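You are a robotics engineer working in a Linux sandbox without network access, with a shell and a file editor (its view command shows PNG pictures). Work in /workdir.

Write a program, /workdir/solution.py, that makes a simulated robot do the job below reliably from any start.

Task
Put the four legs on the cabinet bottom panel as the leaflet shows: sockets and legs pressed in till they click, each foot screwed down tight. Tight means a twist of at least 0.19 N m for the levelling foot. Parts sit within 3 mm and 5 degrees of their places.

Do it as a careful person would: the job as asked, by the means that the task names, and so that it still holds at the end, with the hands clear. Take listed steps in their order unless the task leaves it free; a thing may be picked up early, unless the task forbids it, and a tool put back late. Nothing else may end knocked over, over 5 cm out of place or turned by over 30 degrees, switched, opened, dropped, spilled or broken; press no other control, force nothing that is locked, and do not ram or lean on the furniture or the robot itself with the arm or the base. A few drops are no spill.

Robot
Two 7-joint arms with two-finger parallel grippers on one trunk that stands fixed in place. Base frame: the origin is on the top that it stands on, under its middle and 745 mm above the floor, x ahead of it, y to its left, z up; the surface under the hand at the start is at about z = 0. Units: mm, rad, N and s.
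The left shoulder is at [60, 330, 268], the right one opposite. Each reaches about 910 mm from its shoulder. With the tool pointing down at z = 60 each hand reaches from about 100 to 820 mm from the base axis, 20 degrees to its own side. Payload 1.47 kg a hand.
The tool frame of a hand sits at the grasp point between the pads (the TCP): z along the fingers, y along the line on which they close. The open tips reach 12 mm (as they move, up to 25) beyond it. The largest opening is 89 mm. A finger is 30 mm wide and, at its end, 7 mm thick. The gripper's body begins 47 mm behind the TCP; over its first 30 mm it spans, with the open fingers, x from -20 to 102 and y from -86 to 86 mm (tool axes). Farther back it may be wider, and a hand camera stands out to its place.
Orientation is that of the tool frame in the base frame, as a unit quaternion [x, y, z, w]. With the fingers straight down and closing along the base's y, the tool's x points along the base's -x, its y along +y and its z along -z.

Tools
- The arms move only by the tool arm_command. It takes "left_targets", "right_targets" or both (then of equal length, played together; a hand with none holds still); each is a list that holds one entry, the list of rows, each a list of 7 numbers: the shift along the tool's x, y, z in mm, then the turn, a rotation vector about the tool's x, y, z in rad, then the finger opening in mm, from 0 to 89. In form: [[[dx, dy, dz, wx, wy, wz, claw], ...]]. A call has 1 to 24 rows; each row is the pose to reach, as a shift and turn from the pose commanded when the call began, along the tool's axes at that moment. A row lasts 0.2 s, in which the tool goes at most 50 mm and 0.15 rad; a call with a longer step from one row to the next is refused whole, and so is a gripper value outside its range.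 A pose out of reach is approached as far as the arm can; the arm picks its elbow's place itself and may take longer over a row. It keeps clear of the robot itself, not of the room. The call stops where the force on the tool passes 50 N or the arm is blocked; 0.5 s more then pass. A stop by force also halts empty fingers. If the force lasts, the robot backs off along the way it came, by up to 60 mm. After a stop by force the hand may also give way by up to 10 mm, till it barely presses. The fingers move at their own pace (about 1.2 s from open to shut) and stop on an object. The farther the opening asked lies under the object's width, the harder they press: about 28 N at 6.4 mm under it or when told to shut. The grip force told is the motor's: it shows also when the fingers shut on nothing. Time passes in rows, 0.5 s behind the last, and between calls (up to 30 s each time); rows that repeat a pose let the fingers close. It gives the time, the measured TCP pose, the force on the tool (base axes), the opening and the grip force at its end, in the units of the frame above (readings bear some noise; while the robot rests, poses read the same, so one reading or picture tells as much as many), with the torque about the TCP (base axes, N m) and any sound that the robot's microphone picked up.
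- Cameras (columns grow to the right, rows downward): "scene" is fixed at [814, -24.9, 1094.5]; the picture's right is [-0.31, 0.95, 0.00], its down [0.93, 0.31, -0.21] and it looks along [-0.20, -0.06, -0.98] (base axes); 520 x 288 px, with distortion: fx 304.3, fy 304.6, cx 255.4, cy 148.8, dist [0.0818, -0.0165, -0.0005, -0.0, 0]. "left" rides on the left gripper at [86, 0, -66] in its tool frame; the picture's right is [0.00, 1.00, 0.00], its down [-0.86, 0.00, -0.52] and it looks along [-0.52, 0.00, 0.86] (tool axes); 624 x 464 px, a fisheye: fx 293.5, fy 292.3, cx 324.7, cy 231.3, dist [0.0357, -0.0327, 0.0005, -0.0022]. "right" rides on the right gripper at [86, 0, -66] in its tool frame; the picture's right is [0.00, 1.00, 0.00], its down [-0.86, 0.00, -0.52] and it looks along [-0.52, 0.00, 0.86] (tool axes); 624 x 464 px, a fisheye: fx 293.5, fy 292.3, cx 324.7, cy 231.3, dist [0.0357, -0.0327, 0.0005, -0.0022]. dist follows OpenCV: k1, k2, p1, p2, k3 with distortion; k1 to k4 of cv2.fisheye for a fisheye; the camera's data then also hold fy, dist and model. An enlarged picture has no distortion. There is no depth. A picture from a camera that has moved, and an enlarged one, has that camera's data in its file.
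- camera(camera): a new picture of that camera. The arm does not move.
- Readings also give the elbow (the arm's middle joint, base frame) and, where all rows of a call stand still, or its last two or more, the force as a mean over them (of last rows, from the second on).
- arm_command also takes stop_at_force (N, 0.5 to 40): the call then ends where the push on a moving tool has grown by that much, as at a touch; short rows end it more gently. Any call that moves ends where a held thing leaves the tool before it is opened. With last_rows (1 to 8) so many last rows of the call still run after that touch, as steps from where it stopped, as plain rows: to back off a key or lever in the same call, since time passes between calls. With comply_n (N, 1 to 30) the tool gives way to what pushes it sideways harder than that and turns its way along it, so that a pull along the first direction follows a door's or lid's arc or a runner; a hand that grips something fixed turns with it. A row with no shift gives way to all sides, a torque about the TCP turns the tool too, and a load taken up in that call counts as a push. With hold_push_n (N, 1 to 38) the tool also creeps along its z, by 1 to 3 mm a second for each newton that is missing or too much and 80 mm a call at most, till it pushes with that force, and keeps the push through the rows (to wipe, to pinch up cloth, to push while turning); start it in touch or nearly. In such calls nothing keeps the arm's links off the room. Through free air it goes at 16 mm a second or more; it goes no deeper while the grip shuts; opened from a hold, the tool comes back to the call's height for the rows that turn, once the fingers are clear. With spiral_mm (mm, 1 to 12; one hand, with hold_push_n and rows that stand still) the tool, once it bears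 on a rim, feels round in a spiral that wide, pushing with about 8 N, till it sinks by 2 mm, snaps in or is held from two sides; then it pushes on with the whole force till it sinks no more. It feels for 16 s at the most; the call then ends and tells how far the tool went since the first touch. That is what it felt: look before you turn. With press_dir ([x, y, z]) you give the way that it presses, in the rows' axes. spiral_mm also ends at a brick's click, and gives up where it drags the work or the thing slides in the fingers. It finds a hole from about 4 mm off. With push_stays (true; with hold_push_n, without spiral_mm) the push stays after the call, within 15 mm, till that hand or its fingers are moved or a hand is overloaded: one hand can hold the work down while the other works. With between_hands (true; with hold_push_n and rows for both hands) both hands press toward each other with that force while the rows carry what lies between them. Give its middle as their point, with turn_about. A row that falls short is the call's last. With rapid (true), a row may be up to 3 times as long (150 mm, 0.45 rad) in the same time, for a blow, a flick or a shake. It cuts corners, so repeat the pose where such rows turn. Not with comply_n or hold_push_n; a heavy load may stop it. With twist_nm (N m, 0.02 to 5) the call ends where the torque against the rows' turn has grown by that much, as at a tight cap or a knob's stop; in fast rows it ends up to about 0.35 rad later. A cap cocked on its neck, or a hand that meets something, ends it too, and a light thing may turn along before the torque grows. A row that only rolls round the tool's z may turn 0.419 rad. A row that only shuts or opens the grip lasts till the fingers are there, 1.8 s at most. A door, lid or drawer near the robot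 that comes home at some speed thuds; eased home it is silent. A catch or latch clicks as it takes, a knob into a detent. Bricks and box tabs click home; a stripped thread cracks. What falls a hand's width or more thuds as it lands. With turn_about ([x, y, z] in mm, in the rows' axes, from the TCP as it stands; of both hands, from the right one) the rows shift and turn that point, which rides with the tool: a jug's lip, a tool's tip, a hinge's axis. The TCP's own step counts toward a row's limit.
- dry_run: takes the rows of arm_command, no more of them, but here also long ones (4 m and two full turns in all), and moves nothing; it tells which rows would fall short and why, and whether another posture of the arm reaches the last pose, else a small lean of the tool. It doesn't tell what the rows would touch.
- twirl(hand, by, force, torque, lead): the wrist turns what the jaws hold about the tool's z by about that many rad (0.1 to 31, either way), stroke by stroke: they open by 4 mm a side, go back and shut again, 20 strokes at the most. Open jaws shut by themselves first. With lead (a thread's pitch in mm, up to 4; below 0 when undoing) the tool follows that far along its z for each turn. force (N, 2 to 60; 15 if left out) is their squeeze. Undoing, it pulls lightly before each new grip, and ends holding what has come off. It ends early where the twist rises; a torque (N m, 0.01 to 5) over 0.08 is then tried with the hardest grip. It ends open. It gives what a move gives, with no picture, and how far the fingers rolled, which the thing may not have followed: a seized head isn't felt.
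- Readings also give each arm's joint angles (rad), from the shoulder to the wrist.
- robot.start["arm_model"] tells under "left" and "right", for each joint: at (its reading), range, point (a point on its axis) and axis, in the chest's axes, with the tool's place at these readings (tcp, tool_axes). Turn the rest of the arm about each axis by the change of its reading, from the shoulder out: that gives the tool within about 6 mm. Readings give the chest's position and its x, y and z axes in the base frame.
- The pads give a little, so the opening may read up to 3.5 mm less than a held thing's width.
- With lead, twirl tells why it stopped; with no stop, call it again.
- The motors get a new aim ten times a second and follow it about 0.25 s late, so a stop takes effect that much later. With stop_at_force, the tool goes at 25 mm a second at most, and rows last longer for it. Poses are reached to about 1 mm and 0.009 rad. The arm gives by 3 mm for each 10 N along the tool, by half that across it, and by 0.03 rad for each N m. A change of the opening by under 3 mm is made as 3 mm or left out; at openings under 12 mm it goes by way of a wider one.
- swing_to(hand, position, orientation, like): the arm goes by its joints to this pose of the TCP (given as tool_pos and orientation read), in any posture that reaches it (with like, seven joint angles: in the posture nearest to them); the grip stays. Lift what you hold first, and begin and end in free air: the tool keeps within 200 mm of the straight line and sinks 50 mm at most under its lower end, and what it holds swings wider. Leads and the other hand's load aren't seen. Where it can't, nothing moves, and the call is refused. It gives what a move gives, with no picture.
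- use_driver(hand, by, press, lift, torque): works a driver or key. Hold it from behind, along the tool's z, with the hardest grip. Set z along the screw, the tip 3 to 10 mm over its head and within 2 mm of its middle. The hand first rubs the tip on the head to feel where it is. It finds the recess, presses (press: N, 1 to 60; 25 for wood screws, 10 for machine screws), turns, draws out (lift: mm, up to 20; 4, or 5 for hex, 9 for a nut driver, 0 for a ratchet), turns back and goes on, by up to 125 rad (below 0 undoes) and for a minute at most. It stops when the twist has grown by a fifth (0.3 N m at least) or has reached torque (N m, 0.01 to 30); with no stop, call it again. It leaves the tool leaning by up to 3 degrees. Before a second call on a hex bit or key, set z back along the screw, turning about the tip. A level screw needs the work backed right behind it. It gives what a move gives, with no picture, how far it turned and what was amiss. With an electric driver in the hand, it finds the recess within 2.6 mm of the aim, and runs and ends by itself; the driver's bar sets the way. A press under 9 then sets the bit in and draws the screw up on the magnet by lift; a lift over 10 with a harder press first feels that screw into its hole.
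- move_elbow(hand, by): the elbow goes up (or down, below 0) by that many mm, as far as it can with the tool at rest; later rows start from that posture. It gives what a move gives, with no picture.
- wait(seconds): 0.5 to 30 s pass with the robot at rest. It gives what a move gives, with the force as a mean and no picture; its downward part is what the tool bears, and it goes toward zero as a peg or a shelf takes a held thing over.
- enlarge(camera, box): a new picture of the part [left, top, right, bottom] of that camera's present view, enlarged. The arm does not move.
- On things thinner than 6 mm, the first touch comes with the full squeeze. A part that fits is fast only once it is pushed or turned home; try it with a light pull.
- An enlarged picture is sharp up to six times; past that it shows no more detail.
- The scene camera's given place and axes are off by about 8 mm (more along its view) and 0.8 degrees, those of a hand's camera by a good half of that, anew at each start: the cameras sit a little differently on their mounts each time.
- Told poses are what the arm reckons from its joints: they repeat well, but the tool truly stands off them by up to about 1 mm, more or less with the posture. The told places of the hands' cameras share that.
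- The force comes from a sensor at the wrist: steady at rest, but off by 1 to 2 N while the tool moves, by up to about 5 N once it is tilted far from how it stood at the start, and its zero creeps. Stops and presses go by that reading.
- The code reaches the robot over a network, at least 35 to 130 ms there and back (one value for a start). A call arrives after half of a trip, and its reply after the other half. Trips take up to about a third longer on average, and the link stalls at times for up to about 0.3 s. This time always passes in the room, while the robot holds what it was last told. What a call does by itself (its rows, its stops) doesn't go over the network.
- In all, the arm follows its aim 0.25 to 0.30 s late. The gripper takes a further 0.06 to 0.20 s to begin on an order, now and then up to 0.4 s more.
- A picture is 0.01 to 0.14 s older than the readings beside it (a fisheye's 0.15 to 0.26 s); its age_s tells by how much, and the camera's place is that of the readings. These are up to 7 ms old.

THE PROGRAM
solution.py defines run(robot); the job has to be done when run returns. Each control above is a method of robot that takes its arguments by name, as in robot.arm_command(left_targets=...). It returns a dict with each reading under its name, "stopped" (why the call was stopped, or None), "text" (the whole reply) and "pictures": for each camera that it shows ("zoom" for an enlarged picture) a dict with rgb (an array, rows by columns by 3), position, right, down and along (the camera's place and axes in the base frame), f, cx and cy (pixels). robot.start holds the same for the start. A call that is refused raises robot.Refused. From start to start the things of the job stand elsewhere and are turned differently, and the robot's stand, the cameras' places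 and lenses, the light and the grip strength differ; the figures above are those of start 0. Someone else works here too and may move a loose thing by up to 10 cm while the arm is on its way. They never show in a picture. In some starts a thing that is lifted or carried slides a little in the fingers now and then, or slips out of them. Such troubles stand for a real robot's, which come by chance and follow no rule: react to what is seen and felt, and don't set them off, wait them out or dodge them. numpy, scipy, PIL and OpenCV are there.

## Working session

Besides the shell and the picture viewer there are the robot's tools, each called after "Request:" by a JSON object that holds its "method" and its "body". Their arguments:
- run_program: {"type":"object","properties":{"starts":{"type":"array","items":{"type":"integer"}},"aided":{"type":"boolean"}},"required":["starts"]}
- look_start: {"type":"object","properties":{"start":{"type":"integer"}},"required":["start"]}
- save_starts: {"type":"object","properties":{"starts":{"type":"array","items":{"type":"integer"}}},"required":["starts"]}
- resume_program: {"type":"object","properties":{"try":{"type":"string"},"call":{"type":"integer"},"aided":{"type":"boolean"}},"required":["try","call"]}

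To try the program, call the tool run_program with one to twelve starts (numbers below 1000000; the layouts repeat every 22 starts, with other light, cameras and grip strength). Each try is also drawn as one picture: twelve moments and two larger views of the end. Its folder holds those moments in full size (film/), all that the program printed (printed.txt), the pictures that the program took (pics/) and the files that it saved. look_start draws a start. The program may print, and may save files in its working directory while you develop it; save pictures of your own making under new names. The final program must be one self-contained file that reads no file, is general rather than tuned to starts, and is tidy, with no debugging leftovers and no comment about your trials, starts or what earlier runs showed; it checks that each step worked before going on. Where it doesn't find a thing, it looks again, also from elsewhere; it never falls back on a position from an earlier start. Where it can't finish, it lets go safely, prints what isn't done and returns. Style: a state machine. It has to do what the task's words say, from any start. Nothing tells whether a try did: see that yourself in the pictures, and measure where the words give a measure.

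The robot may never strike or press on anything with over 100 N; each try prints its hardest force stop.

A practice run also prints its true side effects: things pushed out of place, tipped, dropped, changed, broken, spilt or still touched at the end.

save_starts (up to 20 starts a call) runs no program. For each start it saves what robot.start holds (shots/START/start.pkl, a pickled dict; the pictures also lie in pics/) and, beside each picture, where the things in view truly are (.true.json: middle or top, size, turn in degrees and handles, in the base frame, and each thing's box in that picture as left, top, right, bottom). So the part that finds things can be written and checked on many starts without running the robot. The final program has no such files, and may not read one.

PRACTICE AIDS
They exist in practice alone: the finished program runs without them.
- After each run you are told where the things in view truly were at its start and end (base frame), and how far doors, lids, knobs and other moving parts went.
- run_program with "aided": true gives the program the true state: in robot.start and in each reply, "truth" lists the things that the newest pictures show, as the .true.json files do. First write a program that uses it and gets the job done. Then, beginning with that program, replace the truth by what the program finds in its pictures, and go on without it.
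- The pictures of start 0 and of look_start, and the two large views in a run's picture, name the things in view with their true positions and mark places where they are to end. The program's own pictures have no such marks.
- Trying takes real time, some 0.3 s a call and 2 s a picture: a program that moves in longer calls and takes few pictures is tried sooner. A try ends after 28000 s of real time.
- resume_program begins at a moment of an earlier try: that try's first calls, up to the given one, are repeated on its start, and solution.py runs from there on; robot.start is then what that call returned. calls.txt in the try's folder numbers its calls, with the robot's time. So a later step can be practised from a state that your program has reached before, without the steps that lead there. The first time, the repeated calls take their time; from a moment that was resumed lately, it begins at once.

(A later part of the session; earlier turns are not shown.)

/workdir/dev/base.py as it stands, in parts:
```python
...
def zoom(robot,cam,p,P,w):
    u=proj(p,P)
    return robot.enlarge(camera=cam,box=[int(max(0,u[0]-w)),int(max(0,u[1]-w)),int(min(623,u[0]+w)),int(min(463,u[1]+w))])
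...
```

```bash
cd /workdir; cp solution.py /tmp/final_v088.py; rm -rf /tmp/src_v088; cp -r src /tmp/src_v088; cat runs/088_*/printed.txt | head; ls runs/088_start341; tail -32 runs/088_start341/calls.txt | cut -c1-220
```

```text
calls.txt
film
film.png
pics
printed.txt
solution.py
547 769.8 s arm_command
548 773.2 s arm_command
549 774.2 s arm_command
550 777.3 s arm_command
551 778.3 s arm_command
552 780.1 s arm_command
553 783.2 s arm_command
554 784.2 s arm_command
555 785.6 s arm_command
556 787.0 s arm_command
557 789.2 s arm_command
558 790.2 s arm_command
559 790.3 s camera
560 791.7 s arm_command
561 791.8 s camera
562 793.1 s arm_command
563 794.1 s arm_command
564 795.7 s arm_command
565 796.5 s arm_command
566 797.3 s arm_command
567 798.1 s arm_command
568 798.9 s arm_command
569 799.7 s arm_command
570 801.1 s arm_command
571 802.1 s arm_command
572 803.1 s arm_command
573 803.9 s arm_command
574 804.9 s arm_command
575 805.0 s camera
576 806.0 s arm_command
577 807.8 s arm_command
578 809.1 s swing_to
```

View /workdir/runs/088_start341/film.png

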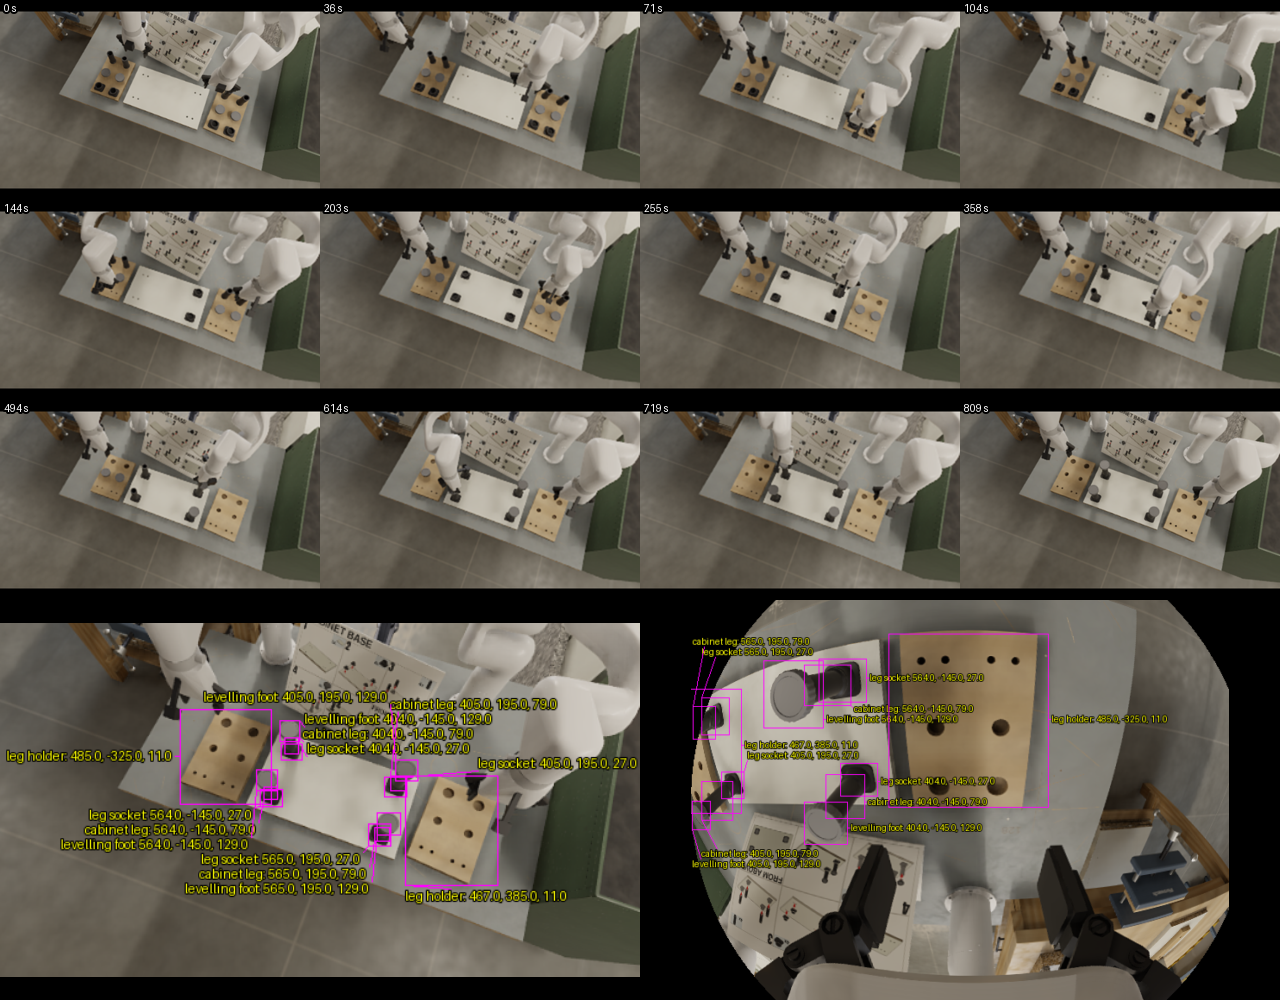

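```bash
cd /workdir; cmp solution.py /tmp/final_v088.py && echo same; wc -l solution.py; ls src dev; ls runs | tail -15; sed -n 560,580p runs/088_start341/calls.txt | cut -c1-260
```

```text
same
1421 solution.py
dev:
ba0.py
base.py
build.sh
cal.pkl
dbg.py
drop.py
drop_s.py
geo.py
js.sh
kin.py
lg.sh
mkres.py
mkres2.py
mont.py
post.py
py.sh
rec.sh
reseat.py
short.sh
st.py
stop_after.py
stud_off.py
t_head.py
tune.py
util.py
vt.py

src:
10_head.py
20_shapes.py
30_vision.py
40_arm.py
45_parts.py
50_job.py
087_start316
087_start319
087_start322
088_start330
088_start331
088_start332
088_start333
088_start334
088_start335
088_start336
088_start337
088_start338
088_start339
088_start340
088_start341
560 791.7 s arm_command
561 791.8 s camera
562 793.1 s arm_command
563 794.1 s arm_command
564 795.7 s arm_command
565 796.5 s arm_command
566 797.3 s arm_command
567 798.1 s arm_command
568 798.9 s arm_command
569 799.7 s arm_command
570 801.1 s arm_command
571 802.1 s arm_command
572 803.1 s arm_command
573 803.9 s arm_command
574 804.9 s arm_command
575 805.0 s camera
576 806.0 s arm_command
577 807.8 s arm_command
578 809.1 s swing_to
```

```bash
cd /workdir; grep -n "def \|^class " solution.py | head -250
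```

```text
23:def turn(axis, angle):
27:def wrap(angle, period=2 * np.pi):
31:def pose_at(x, y, z, yaw=0.0):
35:def axes_of(pose):
39:def pose_of(top, axes):
43:def tilt_of(direction):
47:def spot_on(pose, x, y, z):
53:def apart(a, b):
63:def edge_rows(points, outward, tangent, change, side=ALL, weight=1.0):
70:def ring(radius, z, change, side=ALL, weight=1.0, x=0.0, y=0.0, count=48):
76:def border(half_x, half_y, z, change, side=ALL, corner=0.0, count=16):
95:class Shape:
103:    def points(self):
106:    def edges(self, eye):
120:    def flanks(self, eye):
178:class View:
181:    def __init__(self, picture, mount, gap):
196:    def set_mount(self, mount):
200:    def project(self, points):
207:    def in_tool(self, point):
211:    def shows(self, points):
223:    def blank(self, shape, pose):
233:    def sample(self, channel, pixels, order=1):
237:    def outline(self, shape, pose):
256:class Match:
262:    def evidence(self):
266:def search(view, shape, pose, span, step=1.0, rises=(0.0,)):
280:def nearest_edges(view, channel, pixels, normals, change, reach):
294:class Trace:
297:    def __init__(self, view, shape, pose, reach):
308:    def misses(self, pose):
312:    def share(self, pose):
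317:def fit(views, shape, pose, free=(X, Y), reaches=(2.5, 1.5, 1.5)):
321:    def misses_at(guess):
337:def fit_turned(view, shape, pose, free, reaches=(2.5, 1.5, 1.5)):
339:    def flange_share(match):
351:def locate(view, shape, pose, span, free=(X, Y), rises=(0.0,)):
355:def refit_held(view, shape, pose, free):
373:def table_grid(z):
378:def fit_board(view, shape, rough):
383:def find_boards(view, shape, half, top):
411:def calibrate(views, rough):
422:    def misses(guess):
439:def edge_windows(view):
451:def attitudes(spins, step):
459:def middle_of(shape, pose):
463:def guess_loose(views, shape, spins, spots, span):
490:def fit_loose(views, shape, guesses):
508:class Setback(Exception):
512:def facing(yaw=0.0):
517:def yaw_of(axes):
521:class Arm:
524:    def __init__(self, robot, name):
536:    def note(self, reply):
548:    def holding(self):
552:    def clicked(self):
556:    def popped(self):
559:    def look(self):
562:    def play(self, steps, **options):
575:    def stand(self, rows=2, **options):
578:    def set_claw(self, opening):
582:    def push(self, force, rows=7, **options):
585:    def turn_to(self, axes):
588:    def move(self, position, axes=None, step=40.0, rest=1, **options):
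596:    def nudge(self, shift):
602:    def go(self, position, axes=None, within=3.0, step=40.0):
618:    def at_height(self, z):
621:    def rise(self, z, step=40.0):
629:    def settle(self):
643:    def travel(self, spot, z, axes, over):
650:    def lower(self, z, force, step=4.0):
654:    def roll(self, angle, step=0.4, **options):
658:    def wind(self, wrist):
663:    def wrist_for(self, yaw):
668:    def face(self, yaw=0.0):
671:    def straighten(self):
677:    def within_reach(self, spot):
681:    def can_reach(self, position, axes):
691:    def hover_over(self, spot):
695:    def first_way(self, spot, ways):
700:    def lean_in(self, position, axes):
710:class Kind:
741:class Hold:
749:    def of(cls, arm, pose, seen, askew=False):
753:    def pose(self, arm):
756:    def follow(self, arm, view, kind):
769:    def tool_for(self, pose):
774:def block(*spans):
780:def hand_points(opening):
794:class Terrain:
797:    def __init__(self, things):
808:    def clears(self, points):
819:def best_first(ways):
823:def grips_along(kind, along):
832:def ways_to_pick(kind, pose, terrain):
853:def ways_to_shaft(seat, side, terrain):
866:def ways_to_set_down(kind, hold, spot, side, terrain):
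895:class Task:
905:    def __str__(self):
908:    def spot(self, z):
911:    def slot(self):
914:    def whereabouts(self):
918:class State(Enum):
946:class Job:
949:    def __init__(self, robot):
958:    def kind(self):
961:    def run(self):
975:    def seek(self, arm, shape, half, top, ys):
983:    def seek_panel(self, arm):
987:    def seek_holder(self, arm):
991:    def stand_by(self, arm):
996:    def hand_over(self, arm):
1001:    def calibrate(self):
1024:    def plan(self):
1034:    def look_down_on(self, guess, span=7, **options):
1039:    def find(self):
1052:    def grip(self):
1071:    def aim(self):
1087:    def align(self):
1096:    def over_socket(self, view):
1104:    def over_home(self):
1108:    def let_go(self):
1112:    def enter(self, rim):
1130:    def press_socket(self):
1139:    def press_leg(self):
1149:    def set_foot(self):
1171:    def touch_knob(self, highest, lowest):
1180:    def screw(self):
1202:    def straddle_knob(self):
1223:    def tighten(self):
1241:    def verify(self):
1268:    def recover(self):
1280:    def withdraw(self):
1289:    def grip_leaning(self, position, axes):
1299:    def reseat_leg(self):
1315:    def spare_spot(self):
1320:    def known_things(self):
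1324:    def over_boards(self, y):
1328:    def begin_search(self, leads=()):
1333:    def next_look(self):
1336:    def look_round(self, spot, z, tiles, span, guesses=()):
1352:    def search(self):
1361:    def inspect(self):
1377:    def pick_up(self):
1390:    def set_down(self):
1406:    def give_up(self):
1414:    def park(self):
1420:def run(robot):
```

```bash
cd /workdir; sed -n 505,660p solution.py; sed -n 1168,1270p solution.py
```

```text
UPPER_ARM_ROLL = {"left": 0.0, "right": -0.7}   # of the third joint


class Setback(Exception):
    """A step didn't go as it should."""


def facing(yaw=0.0):
    """The tool's axes with the fingers down and the camera on the side away from the robot."""
    return turn(UP, np.pi + yaw) @ TOOL_DOWN


def yaw_of(axes):
    return float(np.arctan2(axes[X, Y], -axes[Y, Y]))


class Arm:
    """One arm with its gripper and camera. It keeps its own idea of where the boards lie."""

    def __init__(self, robot, name):
        self.robot, self.name = robot, name
        self.side = 1 if name == "left" else -1
        self.shoulder = np.array([SHOULDER_X, self.side * SHOULDER_Y])
        self.mount = np.zeros(6)
        self.panel = self.holder = None
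        self.jaw_middle = 0.0   # along the tool's y, as the camera sees it
        self.claw = 89.0
        self.last_sound = None
        self.pressed = False
        self.note(robot.start)

    def note(self, reply):
        self.position = np.array(reply[f"{self.name}_tool_pos"], float)
        self.axes = Rotation.from_quat(reply[f"{self.name}_orientation"]).as_matrix()
        self.force = np.array(reply[f"{self.name}_force"], float)
        self.twist = reply[f"{self.name}_wrist_torque"][Z]
        self.gap = reply[f"{self.name}_finger_gap"]
        self.joints = np.array(reply[f"{self.name}_joint angles"], float)
        self.wrist = -self.side * self.joints[6]
        for sound in re.findall("snap|pop", str(reply.get("heard"))):
            self.last_sound = sound

    @property
    def holding(self):
        return self.claw == 0 and self.gap > 20

    @property
    def clicked(self):
        return self.last_sound == "snap"

    @property
    def popped(self):
        return self.last_sound == "pop"

    def look(self):
        return View(self.robot.camera(camera=self.name)["pictures"][self.name], self.mount, self.gap)

    def play(self, steps, **options):
        """Runs rows of shifts and turns, and tells whether a touch that was asked for ended them."""
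        rows = [[*map(float, step), float(self.claw)] for step in steps]
        try:
            reply = self.robot.arm_command(**{f"{self.name}_targets": [rows]}, **options)
        except self.robot.Refused as refusal:
            raise Setback(refusal) from refusal
        self.note(reply)
        stopped = reply["stopped"]
        if stopped and not re.search("as was asked|it sank", stopped):
            raise Setback(stopped)
        return bool(stopped)

    def stand(self, rows=2, **options):
        return self.play(np.zeros((rows, 6)), **options)

    def set_claw(self, opening):
        self.claw = opening
        self.stand()

    def push(self, force, rows=7, **options):
        self.pressed = not self.stand(rows, hold_push_n=force, **options)

    def turn_to(self, axes):
        return Rotation.from_matrix(self.axes.T @ axes).as_rotvec()

    def move(self, position, axes=None, step=40.0, rest=1, **options):
        shift = self.axes.T @ (position - self.position)
        twist = np.zeros(3) if axes is None else self.turn_to(axes)
        twist[np.abs(twist) < 0.0055] = 0.0
        count = int(np.clip(np.ceil(max(np.linalg.norm(shift) / step, np.linalg.norm(twist) / 0.12)), 1, MOST_ROWS))
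        shares = np.minimum(np.arange(1, count + rest + 1) / count, 1.0)
        return self.play(np.outer(shares, np.r_[shift, twist]), **options)

    def nudge(self, shift):
        """Makes a small shift along the tool's axes by a detour, as the arm ignores steps under 1 mm."""
        aim = np.r_[shift, 0.0, 0.0, 0.0]
        detour = aim + [0.0, -np.copysign(3.0, shift[Y]), 0.0, 0.0, 0.0, 0.0]
        self.play([detour, detour, aim, aim])

    def go(self, position, axes=None, within=3.0, step=40.0):
        """Moves in a straight line and corrects till the tool is there."""
        position = np.array(position[:3], float)
        axes = self.axes if axes is None else axes
        for _ in range(5):
            miss = np.abs(position - self.position)
            turned = np.abs(self.turn_to(axes)).max() < 0.006 + 0.005 * within
            if turned and miss[:2].max() <= within and miss[Z] <= within + 0.5:
                return
            if turned and miss.max() < 1.5:
                self.nudge(self.axes.T @ (position - self.position))
            else:
                self.move(position, axes, step)
        if np.linalg.norm(position - self.position) > within + 2:
            raise Setback(f"the {self.name} hand doesn't reach {position.round()}")

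    def at_height(self, z):
        return np.array([self.position[X], self.position[Y], z])

    def rise(self, z, step=40.0):
        """Goes straight up. A hard push leaves the commanded pose deep down, so one long row follows it."""
        if self.pressed:
            self.pressed = False
            self.move(self.position + 45 * UP, step=48, rest=0)
        if self.position[Z] < z - 3:
            self.move(self.at_height(z), step=step, rest=0)

    def settle(self):
        """Takes the working posture. Rolled less, the right shoulder's housing brushes the leaflet;
        rolled much more, an arm can't press smoothly at the panel's near corners."""
        roll = UPPER_ARM_ROLL[self.name]
        if abs(self.joints[2] - roll) < 0.15:
            return
        heading = float(np.arctan2(*(self.position[:2] - self.shoulder)[::-1]))
        try:
            self.note(self.robot.swing_to(hand=self.name, position=self.position.tolist(),
                                          orientation=Rotation.from_matrix(self.axes).as_quat().tolist(),
                                          like=[heading - roll, -0.15, roll, 2.0, 0.0, 1.3, heading]))
        except self.robot.Refused as refusal:
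            print(f"The {self.name} arm keeps its posture: {refusal}")

    def travel(self, spot, z, axes, over):
        """Goes to height z above a spot, and crosses over at no less than the height over."""
        if apart(self.position, spot) > 15:
            self.rise(over)
            self.go([spot[X], spot[Y], max(z, over)], axes, within=12.0)
        self.go([spot[X], spot[Y], z], axes)

    def lower(self, z, force, step=4.0):
        """Goes straight down to z, and tells whether it touched something on the way."""
        return self.move(self.at_height(z), step=step, rest=0, stop_at_force=force)

    def roll(self, angle, step=0.4, **options):
        count = int(np.ceil(abs(angle) / step))
        self.play(np.outer(np.arange(1, count + 1) / count, [0, 0, 0, 0, 0, angle]), **options)

    def wind(self, wrist):
        """Rolls the tool about its own axis till the wrist joint stands at this angle."""
        if abs(wrist - self.wrist) > 0.05:
        self.let_go()
        return State.SCREW

    def touch_knob(self, highest, lowest):
        """Sets the finger tips on the knob from above, and tells the force that was read in free air."""
        arm = self.arm
        arm.go([*self.part[:2], highest + 4.5], within=0.8)
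        in_air = arm.force[Z]
        if not arm.lower(lowest - 3, 1.5, step=1):
            raise Setback("the knob isn't there")
        return in_air

    def screw(self):
        """Runs the foot down with the finger tips on its top: a grip from the sides could lever the leg out."""
        arm, task = self.arm, self.task
        task.placed = True
        lowest = task.knob_down or self.kind.fitted_top + THREAD + FINGER_REACH
        highest = lowest + 10
        arm.rise(highest + 6)
        arm.claw = 38.0
        for _ in range(12):
            if arm.popped:
                return State.VERIFY
            arm.wind(-SWEEP)
            in_air = self.touch_knob(highest, lowest)
            task.knob_down = task.knob_down or min(arm.position[Z], lowest + 2) - THREAD
            needed = (arm.position[Z] - task.knob_down) / THREAD_PITCH * 2 * np.pi / 0.75 + 0.3
            arm.roll(np.clip(needed, 0.8, 2 * SWEEP), hold_push_n=max(2.6 + in_air, 1.0))
            highest = lowest = arm.position[Z]
            arm.rise(highest + 7, step=4)
            if needed < 2 * SWEEP and not arm.popped:
                return State.TIGHTEN
        raise Setback("it doesn't go down")

    def straddle_knob(self):
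        """Brings the open fingers down beside the knob, both equally far from it."""
        arm = self.arm
        knob = pose_at(*self.seat[:2], self.kind.fitted_top)
        arm.claw = 68.0
        arm.face(self.seat[YAW])
        arm.go([*self.part[:2], knob[Z] + FINGER_REACH + 6], facing(self.seat[YAW]), within=1.0)
        if arm.lower(knob[Z] - 1, 3):
            raise Setback("the fingers met something")
        arm.stand()
        for _ in range(10):
            view = arm.look()
            match = locate(view, FOOT, knob, 3, (X, Y, Z))
            if match.share < 0.5:
                raise Setback("the knob isn't there")
            miss = arm.axes.T @ (match.pose[:3] - arm.position)
            miss[Y:] = view.in_tool(match.pose[:3])[Y] - arm.jaw_middle, 0.0
            if abs(miss[Y]) < 0.2 and abs(miss[X]) < 1.5:
                return
            arm.nudge(miss * [0.6, 0.8, 0.0])

    def tighten(self):
        arm = self.arm
        self.straddle_knob()
        slack = arm.twist
        for opening in (60.0, 57.0, 0.0):
            arm.set_claw(opening)
        for _ in range(16):
            if arm.popped or arm.twist - slack > TIGHT:
                break
            arm.roll(0.05)
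        self.task.fast = arm.twist - slack > TIGHT
        slipped = arm.popped
        self.let_go()
        arm.rise(self.kind.fitted_top + FINGER_REACH + 8, step=25)
        if slipped and arm.clicked:
            return State.TIGHTEN
        return State.VERIFY if self.task.fast or arm.popped else State.SCREW

    def verify(self):
        arm, kind, task = self.arm, self.kind, self.task
        arm.rise(kind.fitted_top + 60, step=25)
        arm.face(self.seat[YAW])
        if kind is FEET and arm.popped:
            print(f"At {task}: its leg has come out of the socket's catch")
            return State.RESEAT_LEG
        home = pose_at(*self.seat[:2], kind.fitted_top, self.seat[YAW])
        options = {"free": (*kind.free, Z), "rises": (0.0, 4.0, 8.0)}
        match = self.look_down_on(home, 4, **options)
        if match.share < 0.5 or apart(match.pose, home) > 3:
            self.seek_panel(arm)
            self.seat, home = task.spot(kind.seat_top), task.spot(kind.fitted_top)
            match = self.look_down_on(home, **options)
        if match.share < 0.5 and task.fast:
            raise Setback("it isn't to be seen in its place")
        if match.share < 0.5:
            task.placed, task.last_seen = False, home
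            return self.begin_search()
        if task.fast and not arm.popped and np.linalg.norm(match.pose[:3] - home[:3]) < 6:
            task.done = True
            return State.PLAN
        self.part = match.pose
        return State.SCREW if kind is FEET else State.GRIP

    # -------- when things go wrong

    def recover(self):
        arm, task = self.arm, self.task
        arm.stand()
```

```bash
cd /workdir; cat > solution.py <<'EOF'
import numpy as np


def run(robot):
    r = robot.start
    print({k: v for k, v in r.items() if k.startswith("right_") or k.startswith("left_tool")})

    def cmd(wz, claw, rows=2):
        return robot.arm_command(right_targets=[[[0, 0, 0, 0, 0, wz, claw]] * rows])

    def feet(reply):
        out = []
        for t in reply.get("truth") or []:
            s = str(t)
            if "foot" in s or "leg" in s:
                out.append(s[:170])
        return out

    for line in feet(robot.camera(camera="scene")):
        print(line)
    slack = r["right_wrist_torque"][2]
    for claw in (60.0, 57.0, 0.0):
        r = cmd(0.0, claw)
        print("close", claw, r["right_finger_gap"], r["right_wrist_torque"], r.get("heard"))
    for i in range(8):
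        r = cmd(0.04, 0.0)
        tw = r["right_wrist_torque"][2] - slack
        print("roll", round(0.04 * (i + 1), 2), "twist", round(tw, 3), r.get("heard"), r["stopped"])
        for line in feet(robot.camera(camera="right")):
            print("    ", line)
        if tw > 0.3:
            break
    cmd(0.0, 68.0)
EOF
```

```text
(no output)
```

Request:
{"method": "resume_program", "body": {"try": "088_start341", "call": 570, "aided": true}}

```text
start 341: the program ran to its end; ended at 808 s after 7 calls; force stops 0; side effects: none; picture: runs/089_start341/film.png
truly, at the start (base frame, mm): leg socket middle [580.0, -371.0, 31.0], turned 90.0 degrees; cabinet leg middle [390.0, -371.0, 59.0], turned 90.0 degrees; levelling foot middle [485.0, -371.0, 27.0], turned 90.0 degrees; leg socket middle [580.0, -279.0, 31.0], turned 90.0 degrees; cabinet leg middle [390.0, -279.0, 59.0], turned 90.0 degrees; levelling foot middle [485.0, -279.0, 27.0], turned 90.0 degrees; leg socket middle [558.0, 332.0, 31.0], turned 85.0 degrees; cabinet leg middle [369.0, 347.0, 59.0], turned 85.0 degrees; levelling foot middle [464.0, 339.0, 27.0], turned 85.0 degrees; leg socket middle [566.0, 423.0, 31.0], turned 85.0 degrees; cabinet leg middle [376.0, 439.0, 59.0], turned 85.0 degrees; levelling foot middle [471.0, 431.0, 27.0], turned 85.0 degrees; leg holder middle [467.0, 385.0, 11.0], turned 85.0 degrees; cabinet bottom panel middle [485.0, 25.0, 9.0], turned 90.0 degrees; leg holder middle [485.0, -325.0, 11.0], turned 90.0 degrees; cabinet base leaflet middle [190.0, -16.0, 133.0], turned 80.0 degrees
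truly, at the end (base frame, mm): leg socket middle [404.0, -145.0, 27.0], turned 90.0 degrees; cabinet leg middle [404.0, -145.0, 79.0], turned 90.0 degrees; levelling foot middle [404.0, -145.0, 129.0], turned 106.0 degrees; leg socket middle [564.0, -145.0, 27.0], turned 90.0 degrees; cabinet leg middle [564.0, -145.0, 79.0], turned 83.0 degrees; levelling foot middle [564.0, -145.0, 129.0], turned 101.0 degrees; leg socket middle [565.0, 195.0, 27.0], turned 90.0 degrees; cabinet leg middle [565.0, 195.0, 79.0], turned 90.0 degrees; levelling foot middle [565.0, 195.0, 129.0], turned 104.0 degrees; leg socket middle [405.0, 195.0, 27.0], turned 90.0 degrees; cabinet leg middle [405.0, 195.0, 79.0], turned 90.0 degrees; levelling foot middle [405.0, 195.0, 129.0], turned 98.0 degrees; cabinet bottom panel middle [485.0, 25.0, 9.0], turned 90.0 degrees; leg holder middle [485.0, -325.0, 11.0], turned 90.0 degrees; cabinet base leaflet middle [190.0, -16.0, 133.0], turned 80.0 degrees; leg holder middle [467.0, 385.0, 11.0], turned 85.0 degrees
'tilt': 0, 'foot_top_z': [0.0, 22.0]}
close 60.0 59.5 [0.1, -0.1, -0.03] None
close 57.0 56.4 [0.1, -0.09, -0.02] None
close 0.0 54.7 [0.11, -0.1, -0.02] None
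roll 0.04 twist 0.3 None None
     {'name': 'leg socket', 'centre': [404.0, -145.0, 27.0], 'size': [58.0, 52.0, 39.0], 'yaw': 90.0, 'tilt': 0, 'foot_top_z': [7.0, 46.0]}
     {'name': 'cabinet leg', 'centre': [404.0, -145.0, 79.0], 'size': [41.0, 41.0, 105.0], 'yaw': 90.0, 'tilt': 0, 'foot_top_z': [26.0, 131.0]}
     {'name': 'levelling foot', 'centre': [404.0, -145.0, 129.0], 'size': [56.0, 56.0, 42.0], 'yaw': 106.0, 'tilt': 0, 'foot_top_z': [108.0, 150.0]}
     {'name': 'leg socket', 'centre': [564.0, -145.0, 27.0], 'size': [58.0, 52.0, 39.0], 'yaw': 90.0, 'tilt': 0, 'foot_top_z': [7.0, 46.0]}
     {'name': 'cabinet leg', 'centre': [564.0, -145.0, 79.0], 'size': [41.0, 41.0, 105.0], 'yaw': 83.0, 'tilt': 0, 'foot_top_z': [26.0, 131.0]}
     {'name': 'levelling foot', 'centre': [564.0, -145.0, 129.0], 'size': [56.0, 56.0, 42.0], 'yaw': 101.0, 'tilt': 0, 'foot_top_z': [108.0, 150.0]}
     {'name': 'leg socket', 'centre': [565.0, 195.0, 27.0], 'size': [58.0, 52.0, 39.0], 'yaw': 90.0, 'tilt': 0, 'foot_top_z': [7.0, 46.0]}
     {'name': 'cabinet leg', 'centre': [565.0, 195.0, 79.0], 'size': [41.0, 41.0, 105.0], 'yaw': 90.0, 'tilt': 0, 'foot_top_z': [26.0, 131.0]}
     {'name': 'levelling foot', 'centre': [565.0, 195.0, 129.0], 'size': [56.0, 56.0, 42.0], 'yaw': 104.0, 'tilt': 0, 'foot_top_z': [108.0, 150.0]}
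     {'name': 'leg socket', 'centre': [405.0, 195.0, 27.0], 'size': [58.0, 52.0, 39.0], 'yaw': 90.0, 'tilt': 0, 'foot_top_z': [7.0, 46.0]}
     {'name': 'cabinet leg', 'centre': [405.0, 195.0, 79.0], 'size': [41.0, 41.0, 105.0], 'yaw': 90.0, 'tilt': 0, 'foot_top_z': [26.0, 131.0]}
     {'name': 'levelling foot', 'centre': [405.0, 195.0, 129.0], 'size': [56.0, 56.0, 42.0], 'yaw': 98.0, 'tilt': 0, 'foot_top_z': [108.0, 150.0]}
     {'name': 'cabinet bottom panel', 'centre': [485.0, 25.0, 9.0], 'size': [460.0, 264.0, 18.0], 'yaw': 90.0, 'tilt': 0, 'foot_top_z': [0.0, 18.0]}
     {'name': 'leg holder', 'centre': [485.0, -325.0, 11.0], 'size': [180.0, 270.0, 22.0], 'yaw': 90.0, 'tilt': 0, 'foot_top_z': [0.0, 22.0]}
     {'name': 'cabinet base leaflet', 'centre': [190.0, -16.0, 133.0], 'size': [420.0, 193.0, 265.0], 'yaw': 80.0, 'tilt': 0, 'foot_top_z': [0.0, 265.0]}
     {'name': 'leg holder', 'centre': [467.0, 385.0, 11.0], 'size': [180.0, 270.0, 22.0], 'yaw': 85.0, 'tilt': 0, 'foot_top_z': [0.0, 22.0]}
```

```bash
cd /workdir; cp solution.py /tmp/check_tight.py; cp /tmp/final_v088.py solution.py; ls runs | tail -2
```

```text
088_start341
089_start341
```

```bash
cd /workdir; cmp solution.py /tmp/final_v088.py && echo same; sed -n 1,22p solution.py; sed -n 56,176p solution.py; ls runs/088_start341 runs/088_start341/film; ls runs/088_start341/pics | wc -l
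```

```text
same
"""Fits four sockets, four legs and four levelling feet to a cabinet's bottom panel.

Lengths are in mm, angles in rad and forces in N. A pose of a thing is the array
[x, y, z, yaw, pitch, roll] of the middle of its top face in the base frame.
"""
import re
from collections import Counter
from dataclasses import dataclass
from enum import Enum, auto
from itertools import product

import cv2
import numpy as np
from scipy import ndimage
from scipy.optimize import least_squares
from scipy.spatial.transform import Rotation

X, Y, Z, YAW, PITCH, ROLL = range(6)
ASIDE, UP = np.array([0.0, 1.0, 0.0]), np.array([0.0, 0.0, 1.0])
TOOL_DOWN = np.diag([-1.0, 1.0, -1.0])



# ---------------------------------------------------------------- shapes

BRIGHTER, DARKER, EITHER = 1, -1, 0   # how the picture changes outward across an edge
NEAR, FAR, ALL = 1, -1, 0             # on which side of a thing an edge shows


def edge_rows(points, outward, tangent, change, side=ALL, weight=1.0):
    """One row for each point of an edge: place, outward, tangent, change, side, weight."""
    count = len(points)
    return np.c_[points, np.broadcast_to(outward, (count, 3)), np.broadcast_to(tangent, (count, 3)),
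                 np.tile([change, side, weight], (count, 1))]


def ring(radius, z, change, side=ALL, weight=1.0, x=0.0, y=0.0, count=48):
    angles = np.arange(count) * 2 * np.pi / count
    outward = np.c_[np.cos(angles), np.sin(angles), np.zeros(count)]
    return edge_rows(radius * outward + [x, y, z], outward, np.cross(UP, outward), change, side, weight)


def border(half_x, half_y, z, change, side=ALL, corner=0.0, count=16):
    """The outline of a rectangle with rounded corners."""
    points, outward = [], []
    half = np.array([half_x, half_y, 0.0])
    for quarter in range(4):
        normal = turn(UP, quarter * np.pi / 2)[:, 0]
        along = np.cross(UP, normal)
        straight = abs(along @ half) - corner
        for share in np.linspace(-0.94, 0.94, count):
            points.append(normal * half + along * share * straight)
            outward.append(normal)
        for angle in np.linspace(0.2, 1.37, 5 if corner else 0):
            slant = np.cos(angle) * normal + np.sin(angle) * along
            points.append((normal + along) * (half - corner) + corner * slant)
            outward.append(slant)
    return edge_rows(np.array(points) + z * UP, outward, np.cross(UP, outward), change, side)


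@dataclass
class Shape:
    """The edges of a thing, and the round bodies (radius, low z, high z) that can hide them."""
    parts: list
    bodies: tuple = ()
    flank: int = None
    channel: str = "light"

    @property
    def points(self):
        return np.vstack(self.parts)[:, :3]

    def edges(self, eye):
        """The rows of the edges that an eye at this place in the shape's axes sees."""
        rows = np.vstack(self.parts + self.flanks(eye))
        points, sight = rows[:, :3], eye - rows[:, :3]
        seen = np.sign(np.sum(rows[:, 3:6] * sight, 1)) * rows[:, 10] >= 0
        rise = np.where(np.abs(sight[:, 2]) < 1e-6, 1e-6, sight[:, 2])
        nearest = -np.sum(points[:, :2] * sight[:, :2], 1) / np.sum(sight[:, :2] ** 2 + 1e-9, 1)
        for radius, low, high in self.bodies:
            enter, leave = np.sort([(low - points[:, 2]) / rise, (high - points[:, 2]) / rise], 0)
            enter = np.maximum(enter, 0.0)
            passing = points[:, :2] + sight[:, :2] * np.clip(nearest, enter, leave)[:, None]
            seen &= (leave <= enter) | (np.linalg.norm(passing, axis=1) > radius - 0.3)
        return rows[seen]

    def flanks(self, eye):
        """The lines along which the round bodies stand out from their background."""
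        lines = []
        for radius, low, high in self.bodies if self.flank is not None else ():
            distance = np.hypot(eye[0], eye[1])
            if distance < 2 * radius or high - low < 8:
                continue
            heights = np.arange(low + 2, high, 3.0)
            for sign in (1, -1):
                angle = np.arctan2(eye[1], eye[0]) + sign * np.arccos(radius / distance)
                outward = np.array([np.cos(angle), np.sin(angle), 0.0])
                lines.append(edge_rows(radius * outward + np.outer(heights, UP), outward, UP, self.flank))
        return lines


PANEL_TOP, PANEL_HALF = 18.0, (132.0, 230.0)
HOLDER_TOP, HOLDER_HALF = 22.0, (135.0, 90.0)
CORNER_X, CORNER_Y, PIN_Y, HOLE_RADIUS = 80.0, 170.0, 16.0, 4.8
SLOT_Y = 46.0

PANEL = Shape([border(*PANEL_HALF, 0, DARKER, count=30)])
HOLDER = Shape([border(*HOLDER_HALF, 0, DARKER, FAR), border(*HOLDER_HALF, -HOLDER_TOP, DARKER, NEAR)],
               channel="wood")
BARE_PANEL = Shape([border(*PANEL_HALF, 0, DARKER, FAR, count=30)]
                   + [ring(HOLE_RADIUS, 0, BRIGHTER, x=x, y=y + pin, count=16) for x in (-CORNER_X, CORNER_X)
                      for y in (-CORNER_Y, CORNER_Y) for pin in (-PIN_Y, PIN_Y)])
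HOLE_PAIR = Shape([ring(HOLE_RADIUS, 0, BRIGHTER, y=y, count=24) for y in (-PIN_Y, PIN_Y)])
FLANGE_FRONT = Shape([border(25.6, 29.3, -28, BRIGHTER, NEAR, 13, 10)])
FLANGE = Shape([border(26, 28.9, -23, BRIGHTER, FAR, 13, 10), *FLANGE_FRONT.parts], bodies=((21.5, -23, -2),))
SOCKET = Shape([ring(17.35, 0, BRIGHTER, weight=0.7), ring(16.25, -1.2, BRIGHTER, FAR, 0.7),
                ring(20.5, 0, DARKER, NEAR), ring(21.3, -0.7, EITHER, FAR, 0.5), *FLANGE.parts], FLANGE.bodies)
LEG = Shape([ring(17.4, 0, EITHER, weight=1.5), ring(13.2, 0, BRIGHTER, weight=0.6),
             ring(12.2, -1.15, BRIGHTER, FAR, 0.6), ring(20.25, -85, BRIGHTER, NEAR, 0.7)],
            bodies=((17.4, -82, -2), (20.25, -85, -82)), flank=BRIGHTER)
FOOT = Shape([ring(22.15, 0, BRIGHTER, FAR), ring(20.9, -0.6, DARKER, FAR), ring(26.6, 0.35, DARKER, NEAR, 0.7),
              ring(26.95, -0.15, EITHER, FAR, 0.7), ring(27.65, -13.4, EITHER, NEAR, 0.5)],
             bodies=((26.0, -14, -2),))

# The same parts as they look from any side, for one that has fallen.
LOOSE_SOCKET = Shape([ring(21.3, -0.5, EITHER, count=32), ring(16.8, 0, BRIGHTER, count=32)]
                     + [border(26, 29, z, EITHER, ALL, 13, 5) for z in (-23, -28)]
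                     + [ring(4.5, -39, EITHER, weight=0.5, y=y, count=8) for y in (-PIN_Y, PIN_Y)],
                     bodies=((21.5, -23, -0.5), (25.5, -28, -23)), flank=EITHER)
LOOSE_LEG = Shape([ring(17.4, 0, EITHER, count=32), ring(12.7, 0, BRIGHTER, count=24),
                   ring(20.25, -82, EITHER, count=32), ring(20.25, -85, EITHER, count=32),
                   ring(15.7, -105, EITHER, count=32)],
                  bodies=((17.4, -82, 0), (20.25, -85, -82), (16.0, -105, -85)), flank=EITHER)
LOOSE_FOOT = Shape([ring(27.3, -0.3, EITHER), ring(21.5, 0, EITHER, weight=0.5, count=24), ring(27.6, -13.6, EITHER),
                    ring(11.5, -42.5, EITHER, count=24)],
                   bodies=((27.3, -13.6, -0.3), (11.8, -42.5, -18)), flank=EITHER)


# ---------------------------------------------------------------- seeing

CAMERA_IN_TOOL = np.array([86.0, 0.0, -66.0])
CAMERA_AXES_IN_TOOL = np.array([[0.0, 1.0, 0.0], [-0.8562, 0.0, -0.5167], [-0.5167, 0.0, 0.8562]])

runs/088_start341:
calls.txt
film
film.png
pics
printed.txt
solution.py

runs/088_start341/film:
00_0s.png
01_36s.png
02_71s.png
03_104s.png
04_144s.png
05_203s.png
06_255s.png
07_358s.png
08_494s.png
09_614s.png
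10_719s.png
11_809s.png
200
```

View /workdir/runs/089_start341/film.png

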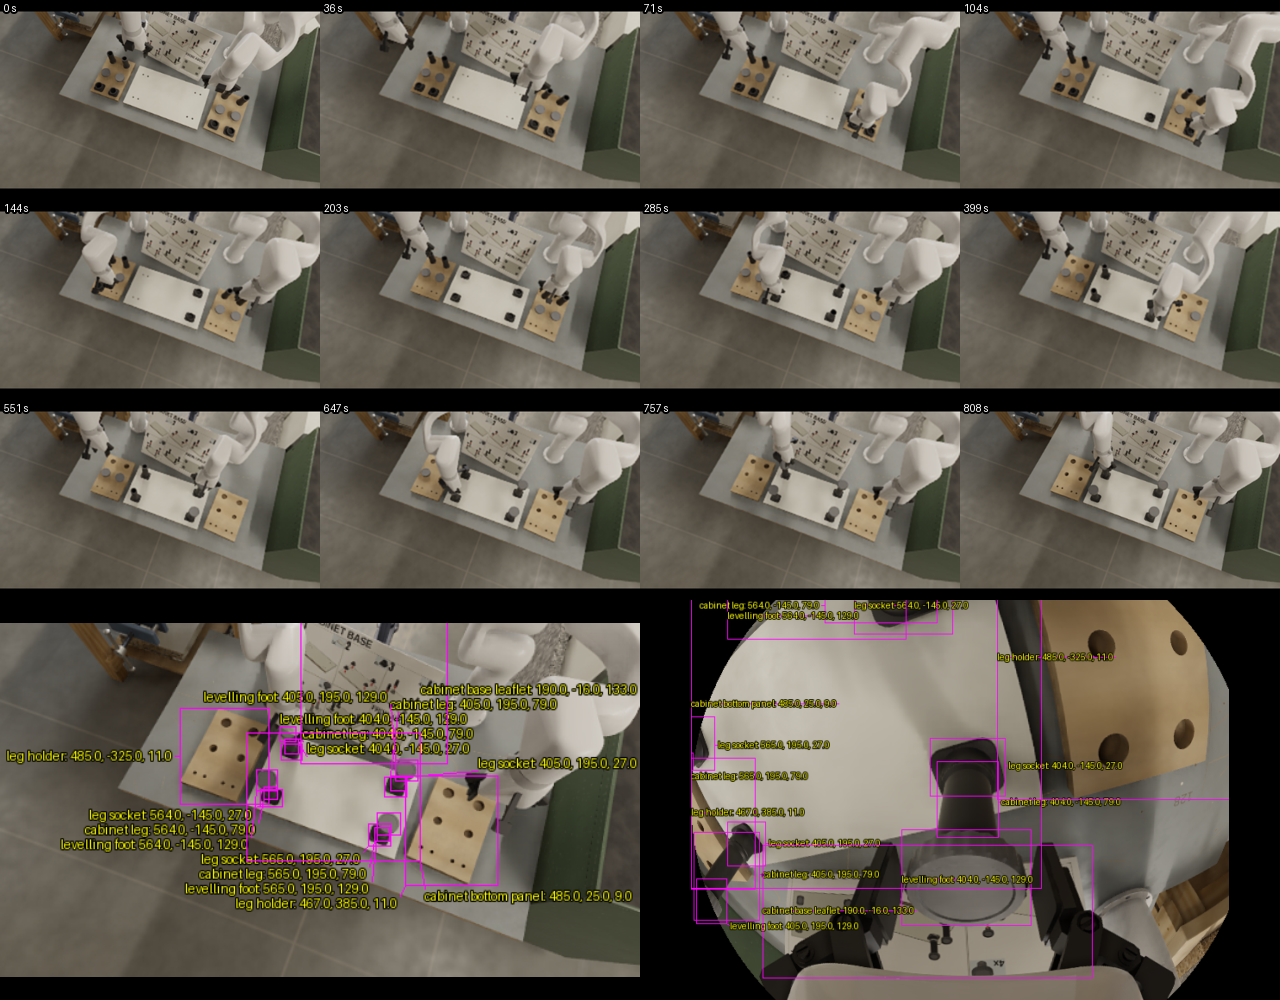

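```bash
cd /workdir; ls runs/088_start341/pics | head -60 | tr '\n' ' '; echo; ls /tmp/*.png /workdir/*.png 2>/dev/null | head -80 | tr '\n' ' '; echo; ls runs | head -30 | tr '\n' ' '; echo; find . -name "*zoom*.png" | head -20
```

```text
000_left.json 000_left.png 000_right.json 000_right.png 000_scene.json 000_scene.png 010_left.json 010_left.png 012_left.json 012_left.png 016_left.json 016_left.png 020_left.json 020_left.png 024_left.json 024_left.png 027_left.json 027_left.png 031_left.json 031_left.png 036_left.json 036_left.png 039_right.json 039_right.png 041_right.json 041_right.png 045_right.json 045_right.png 049_right.json 049_right.png 053_right.json 053_right.png 056_right.json 056_right.png 060_right.json 060_right.png 065_right.json 065_right.png 068_left.json 068_left.png 072_left.json 072_left.png 079_left.json 079_left.png 084_left.json 084_left.png 094_left.json 094_left.png 101_left.json 101_left.png 104_left.json 104_left.png 112_left.json 112_left.png 114_left.json 114_left.png 123_left.json 123_left.png 130_right.json 130_right.png 
/tmp/m.png 
003_start2 004_start2 005_start2 006_start2 007_start2 008_start0 008_start1 008_start5 009_start2 010_start2 011_start2 012_start2 013_start2 014_start2 015_start2 016_start2 017_start2 018_start2 019_start2 020_start2 021_start2 022_start2 023_start2 024_start2 025_start2 026_start2 027_start2 028_start2 029_start2 030_start2 
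./runs/008_start0/pics/087_zoom.png
./runs/008_start0/pics/091_zoom.png
./runs/008_start0/pics/096_zoom.png
./runs/008_start0/pics/043_zoom.png
./runs/008_start0/pics/048_zoom.png
./runs/008_start0/pics/039_zoom.png
./runs/008_start5/pics/087_zoom.png
./runs/008_start5/pics/091_zoom.png
./runs/008_start5/pics/096_zoom.png
./runs/008_start5/pics/043_zoom.png
./runs/008_start5/pics/048_zoom.png
./runs/008_start5/pics/039_zoom.png
./runs/008_start1/pics/090_zoom.png
./runs/008_start1/pics/043_zoom.png
./runs/008_start1/pics/048_zoom.png
./runs/008_start1/pics/095_zoom.png
./runs/008_start1/pics/039_zoom.png
./runs/008_start1/pics/086_zoom.png
./runs/010_start2/pics/071_zoom.png
./runs/010_start2/pics/064_zoom.png
```

```bash
cd /workdir; python3 - <<'EOF'
import glob
from PIL import Image, ImageDraw
import numpy as np
fs=sorted(glob.glob('runs/00[3-9]_start*/pics/*zoom.png'))
print(len(fs))
fs=[f for f in fs if 'start2' in f or 'start0' in f][:24]
W=320
im=Image.new('RGB',(W*6,240*((len(fs)+5)//6)))
for i,f in enumerate(fs):
    a=Image.open(f).convert('RGB'); a.thumbnail((W,240))
    a=Image.fromarray((255*(np.asarray(a)/255.)**0.6).astype('uint8'))
    ImageDraw.Draw(a).text((2,2),f[5:8]+f[14]+' '+f[-12:-9],fill='red')
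    im.paste(a,((i%6)*W,(i//6)*240))
im.save('/tmp/zooms.png')
EOF
```

```text
44
```

View /tmp/zooms.png

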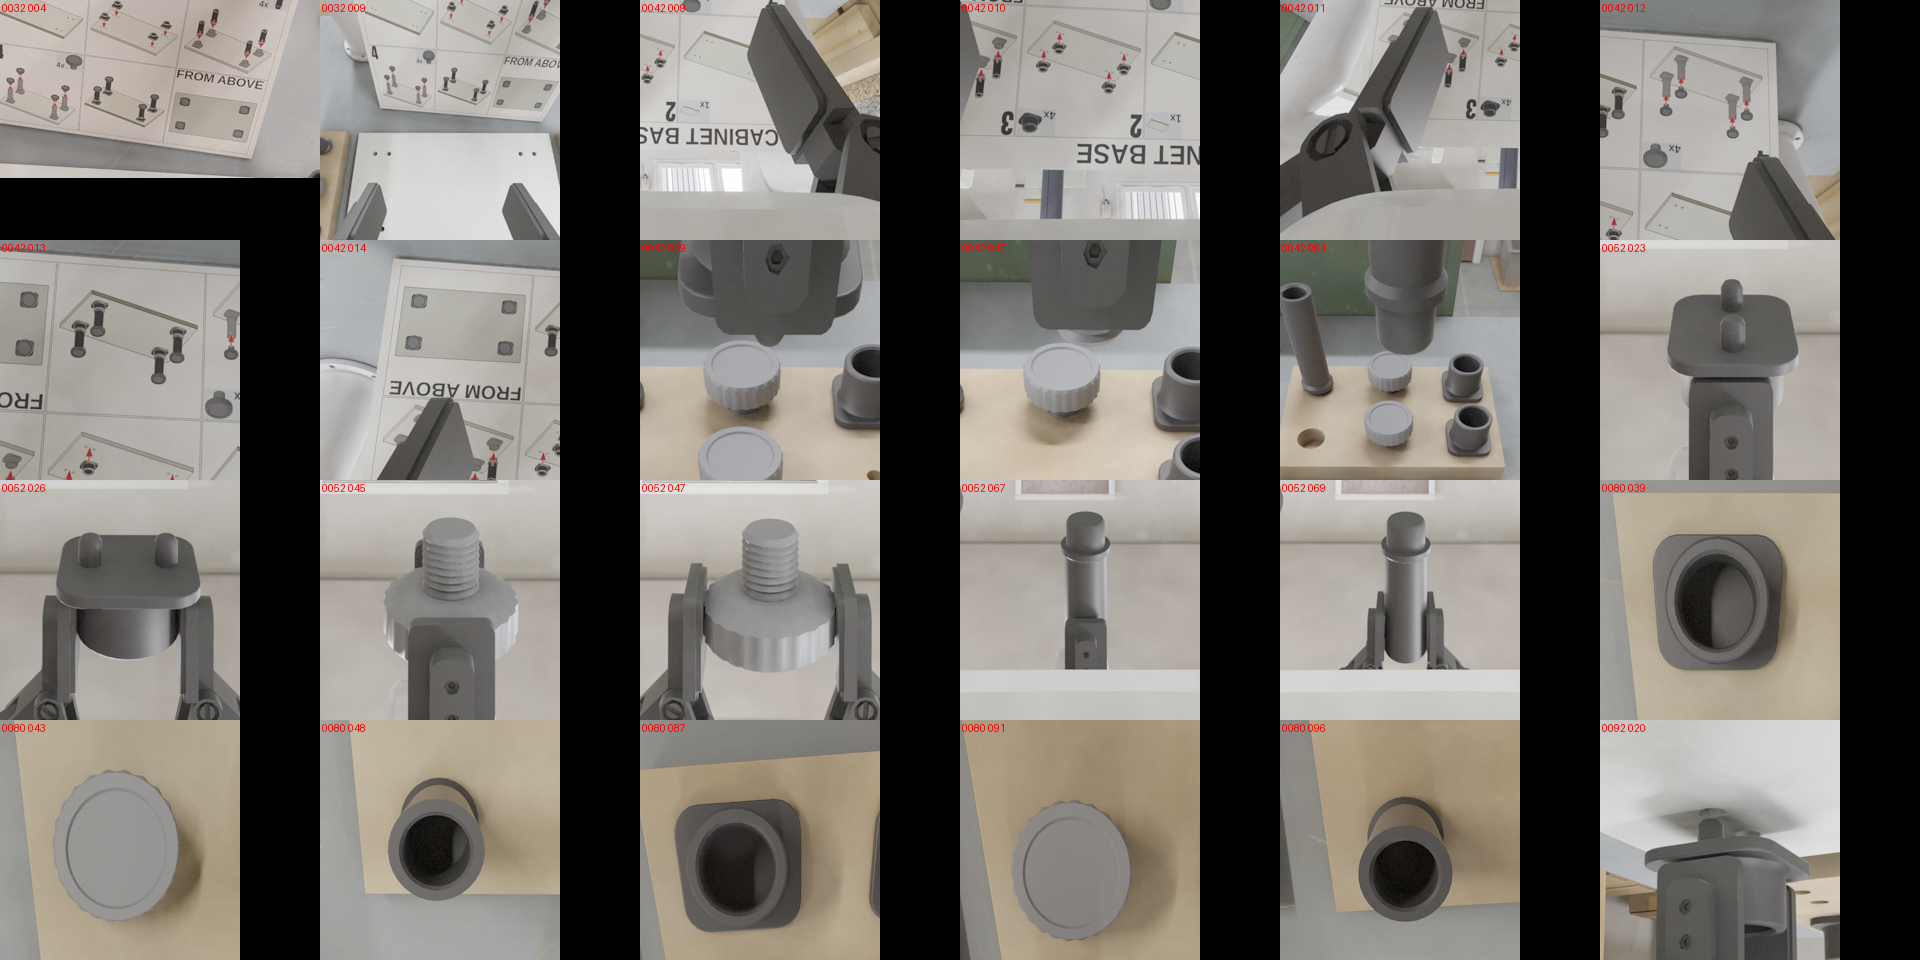

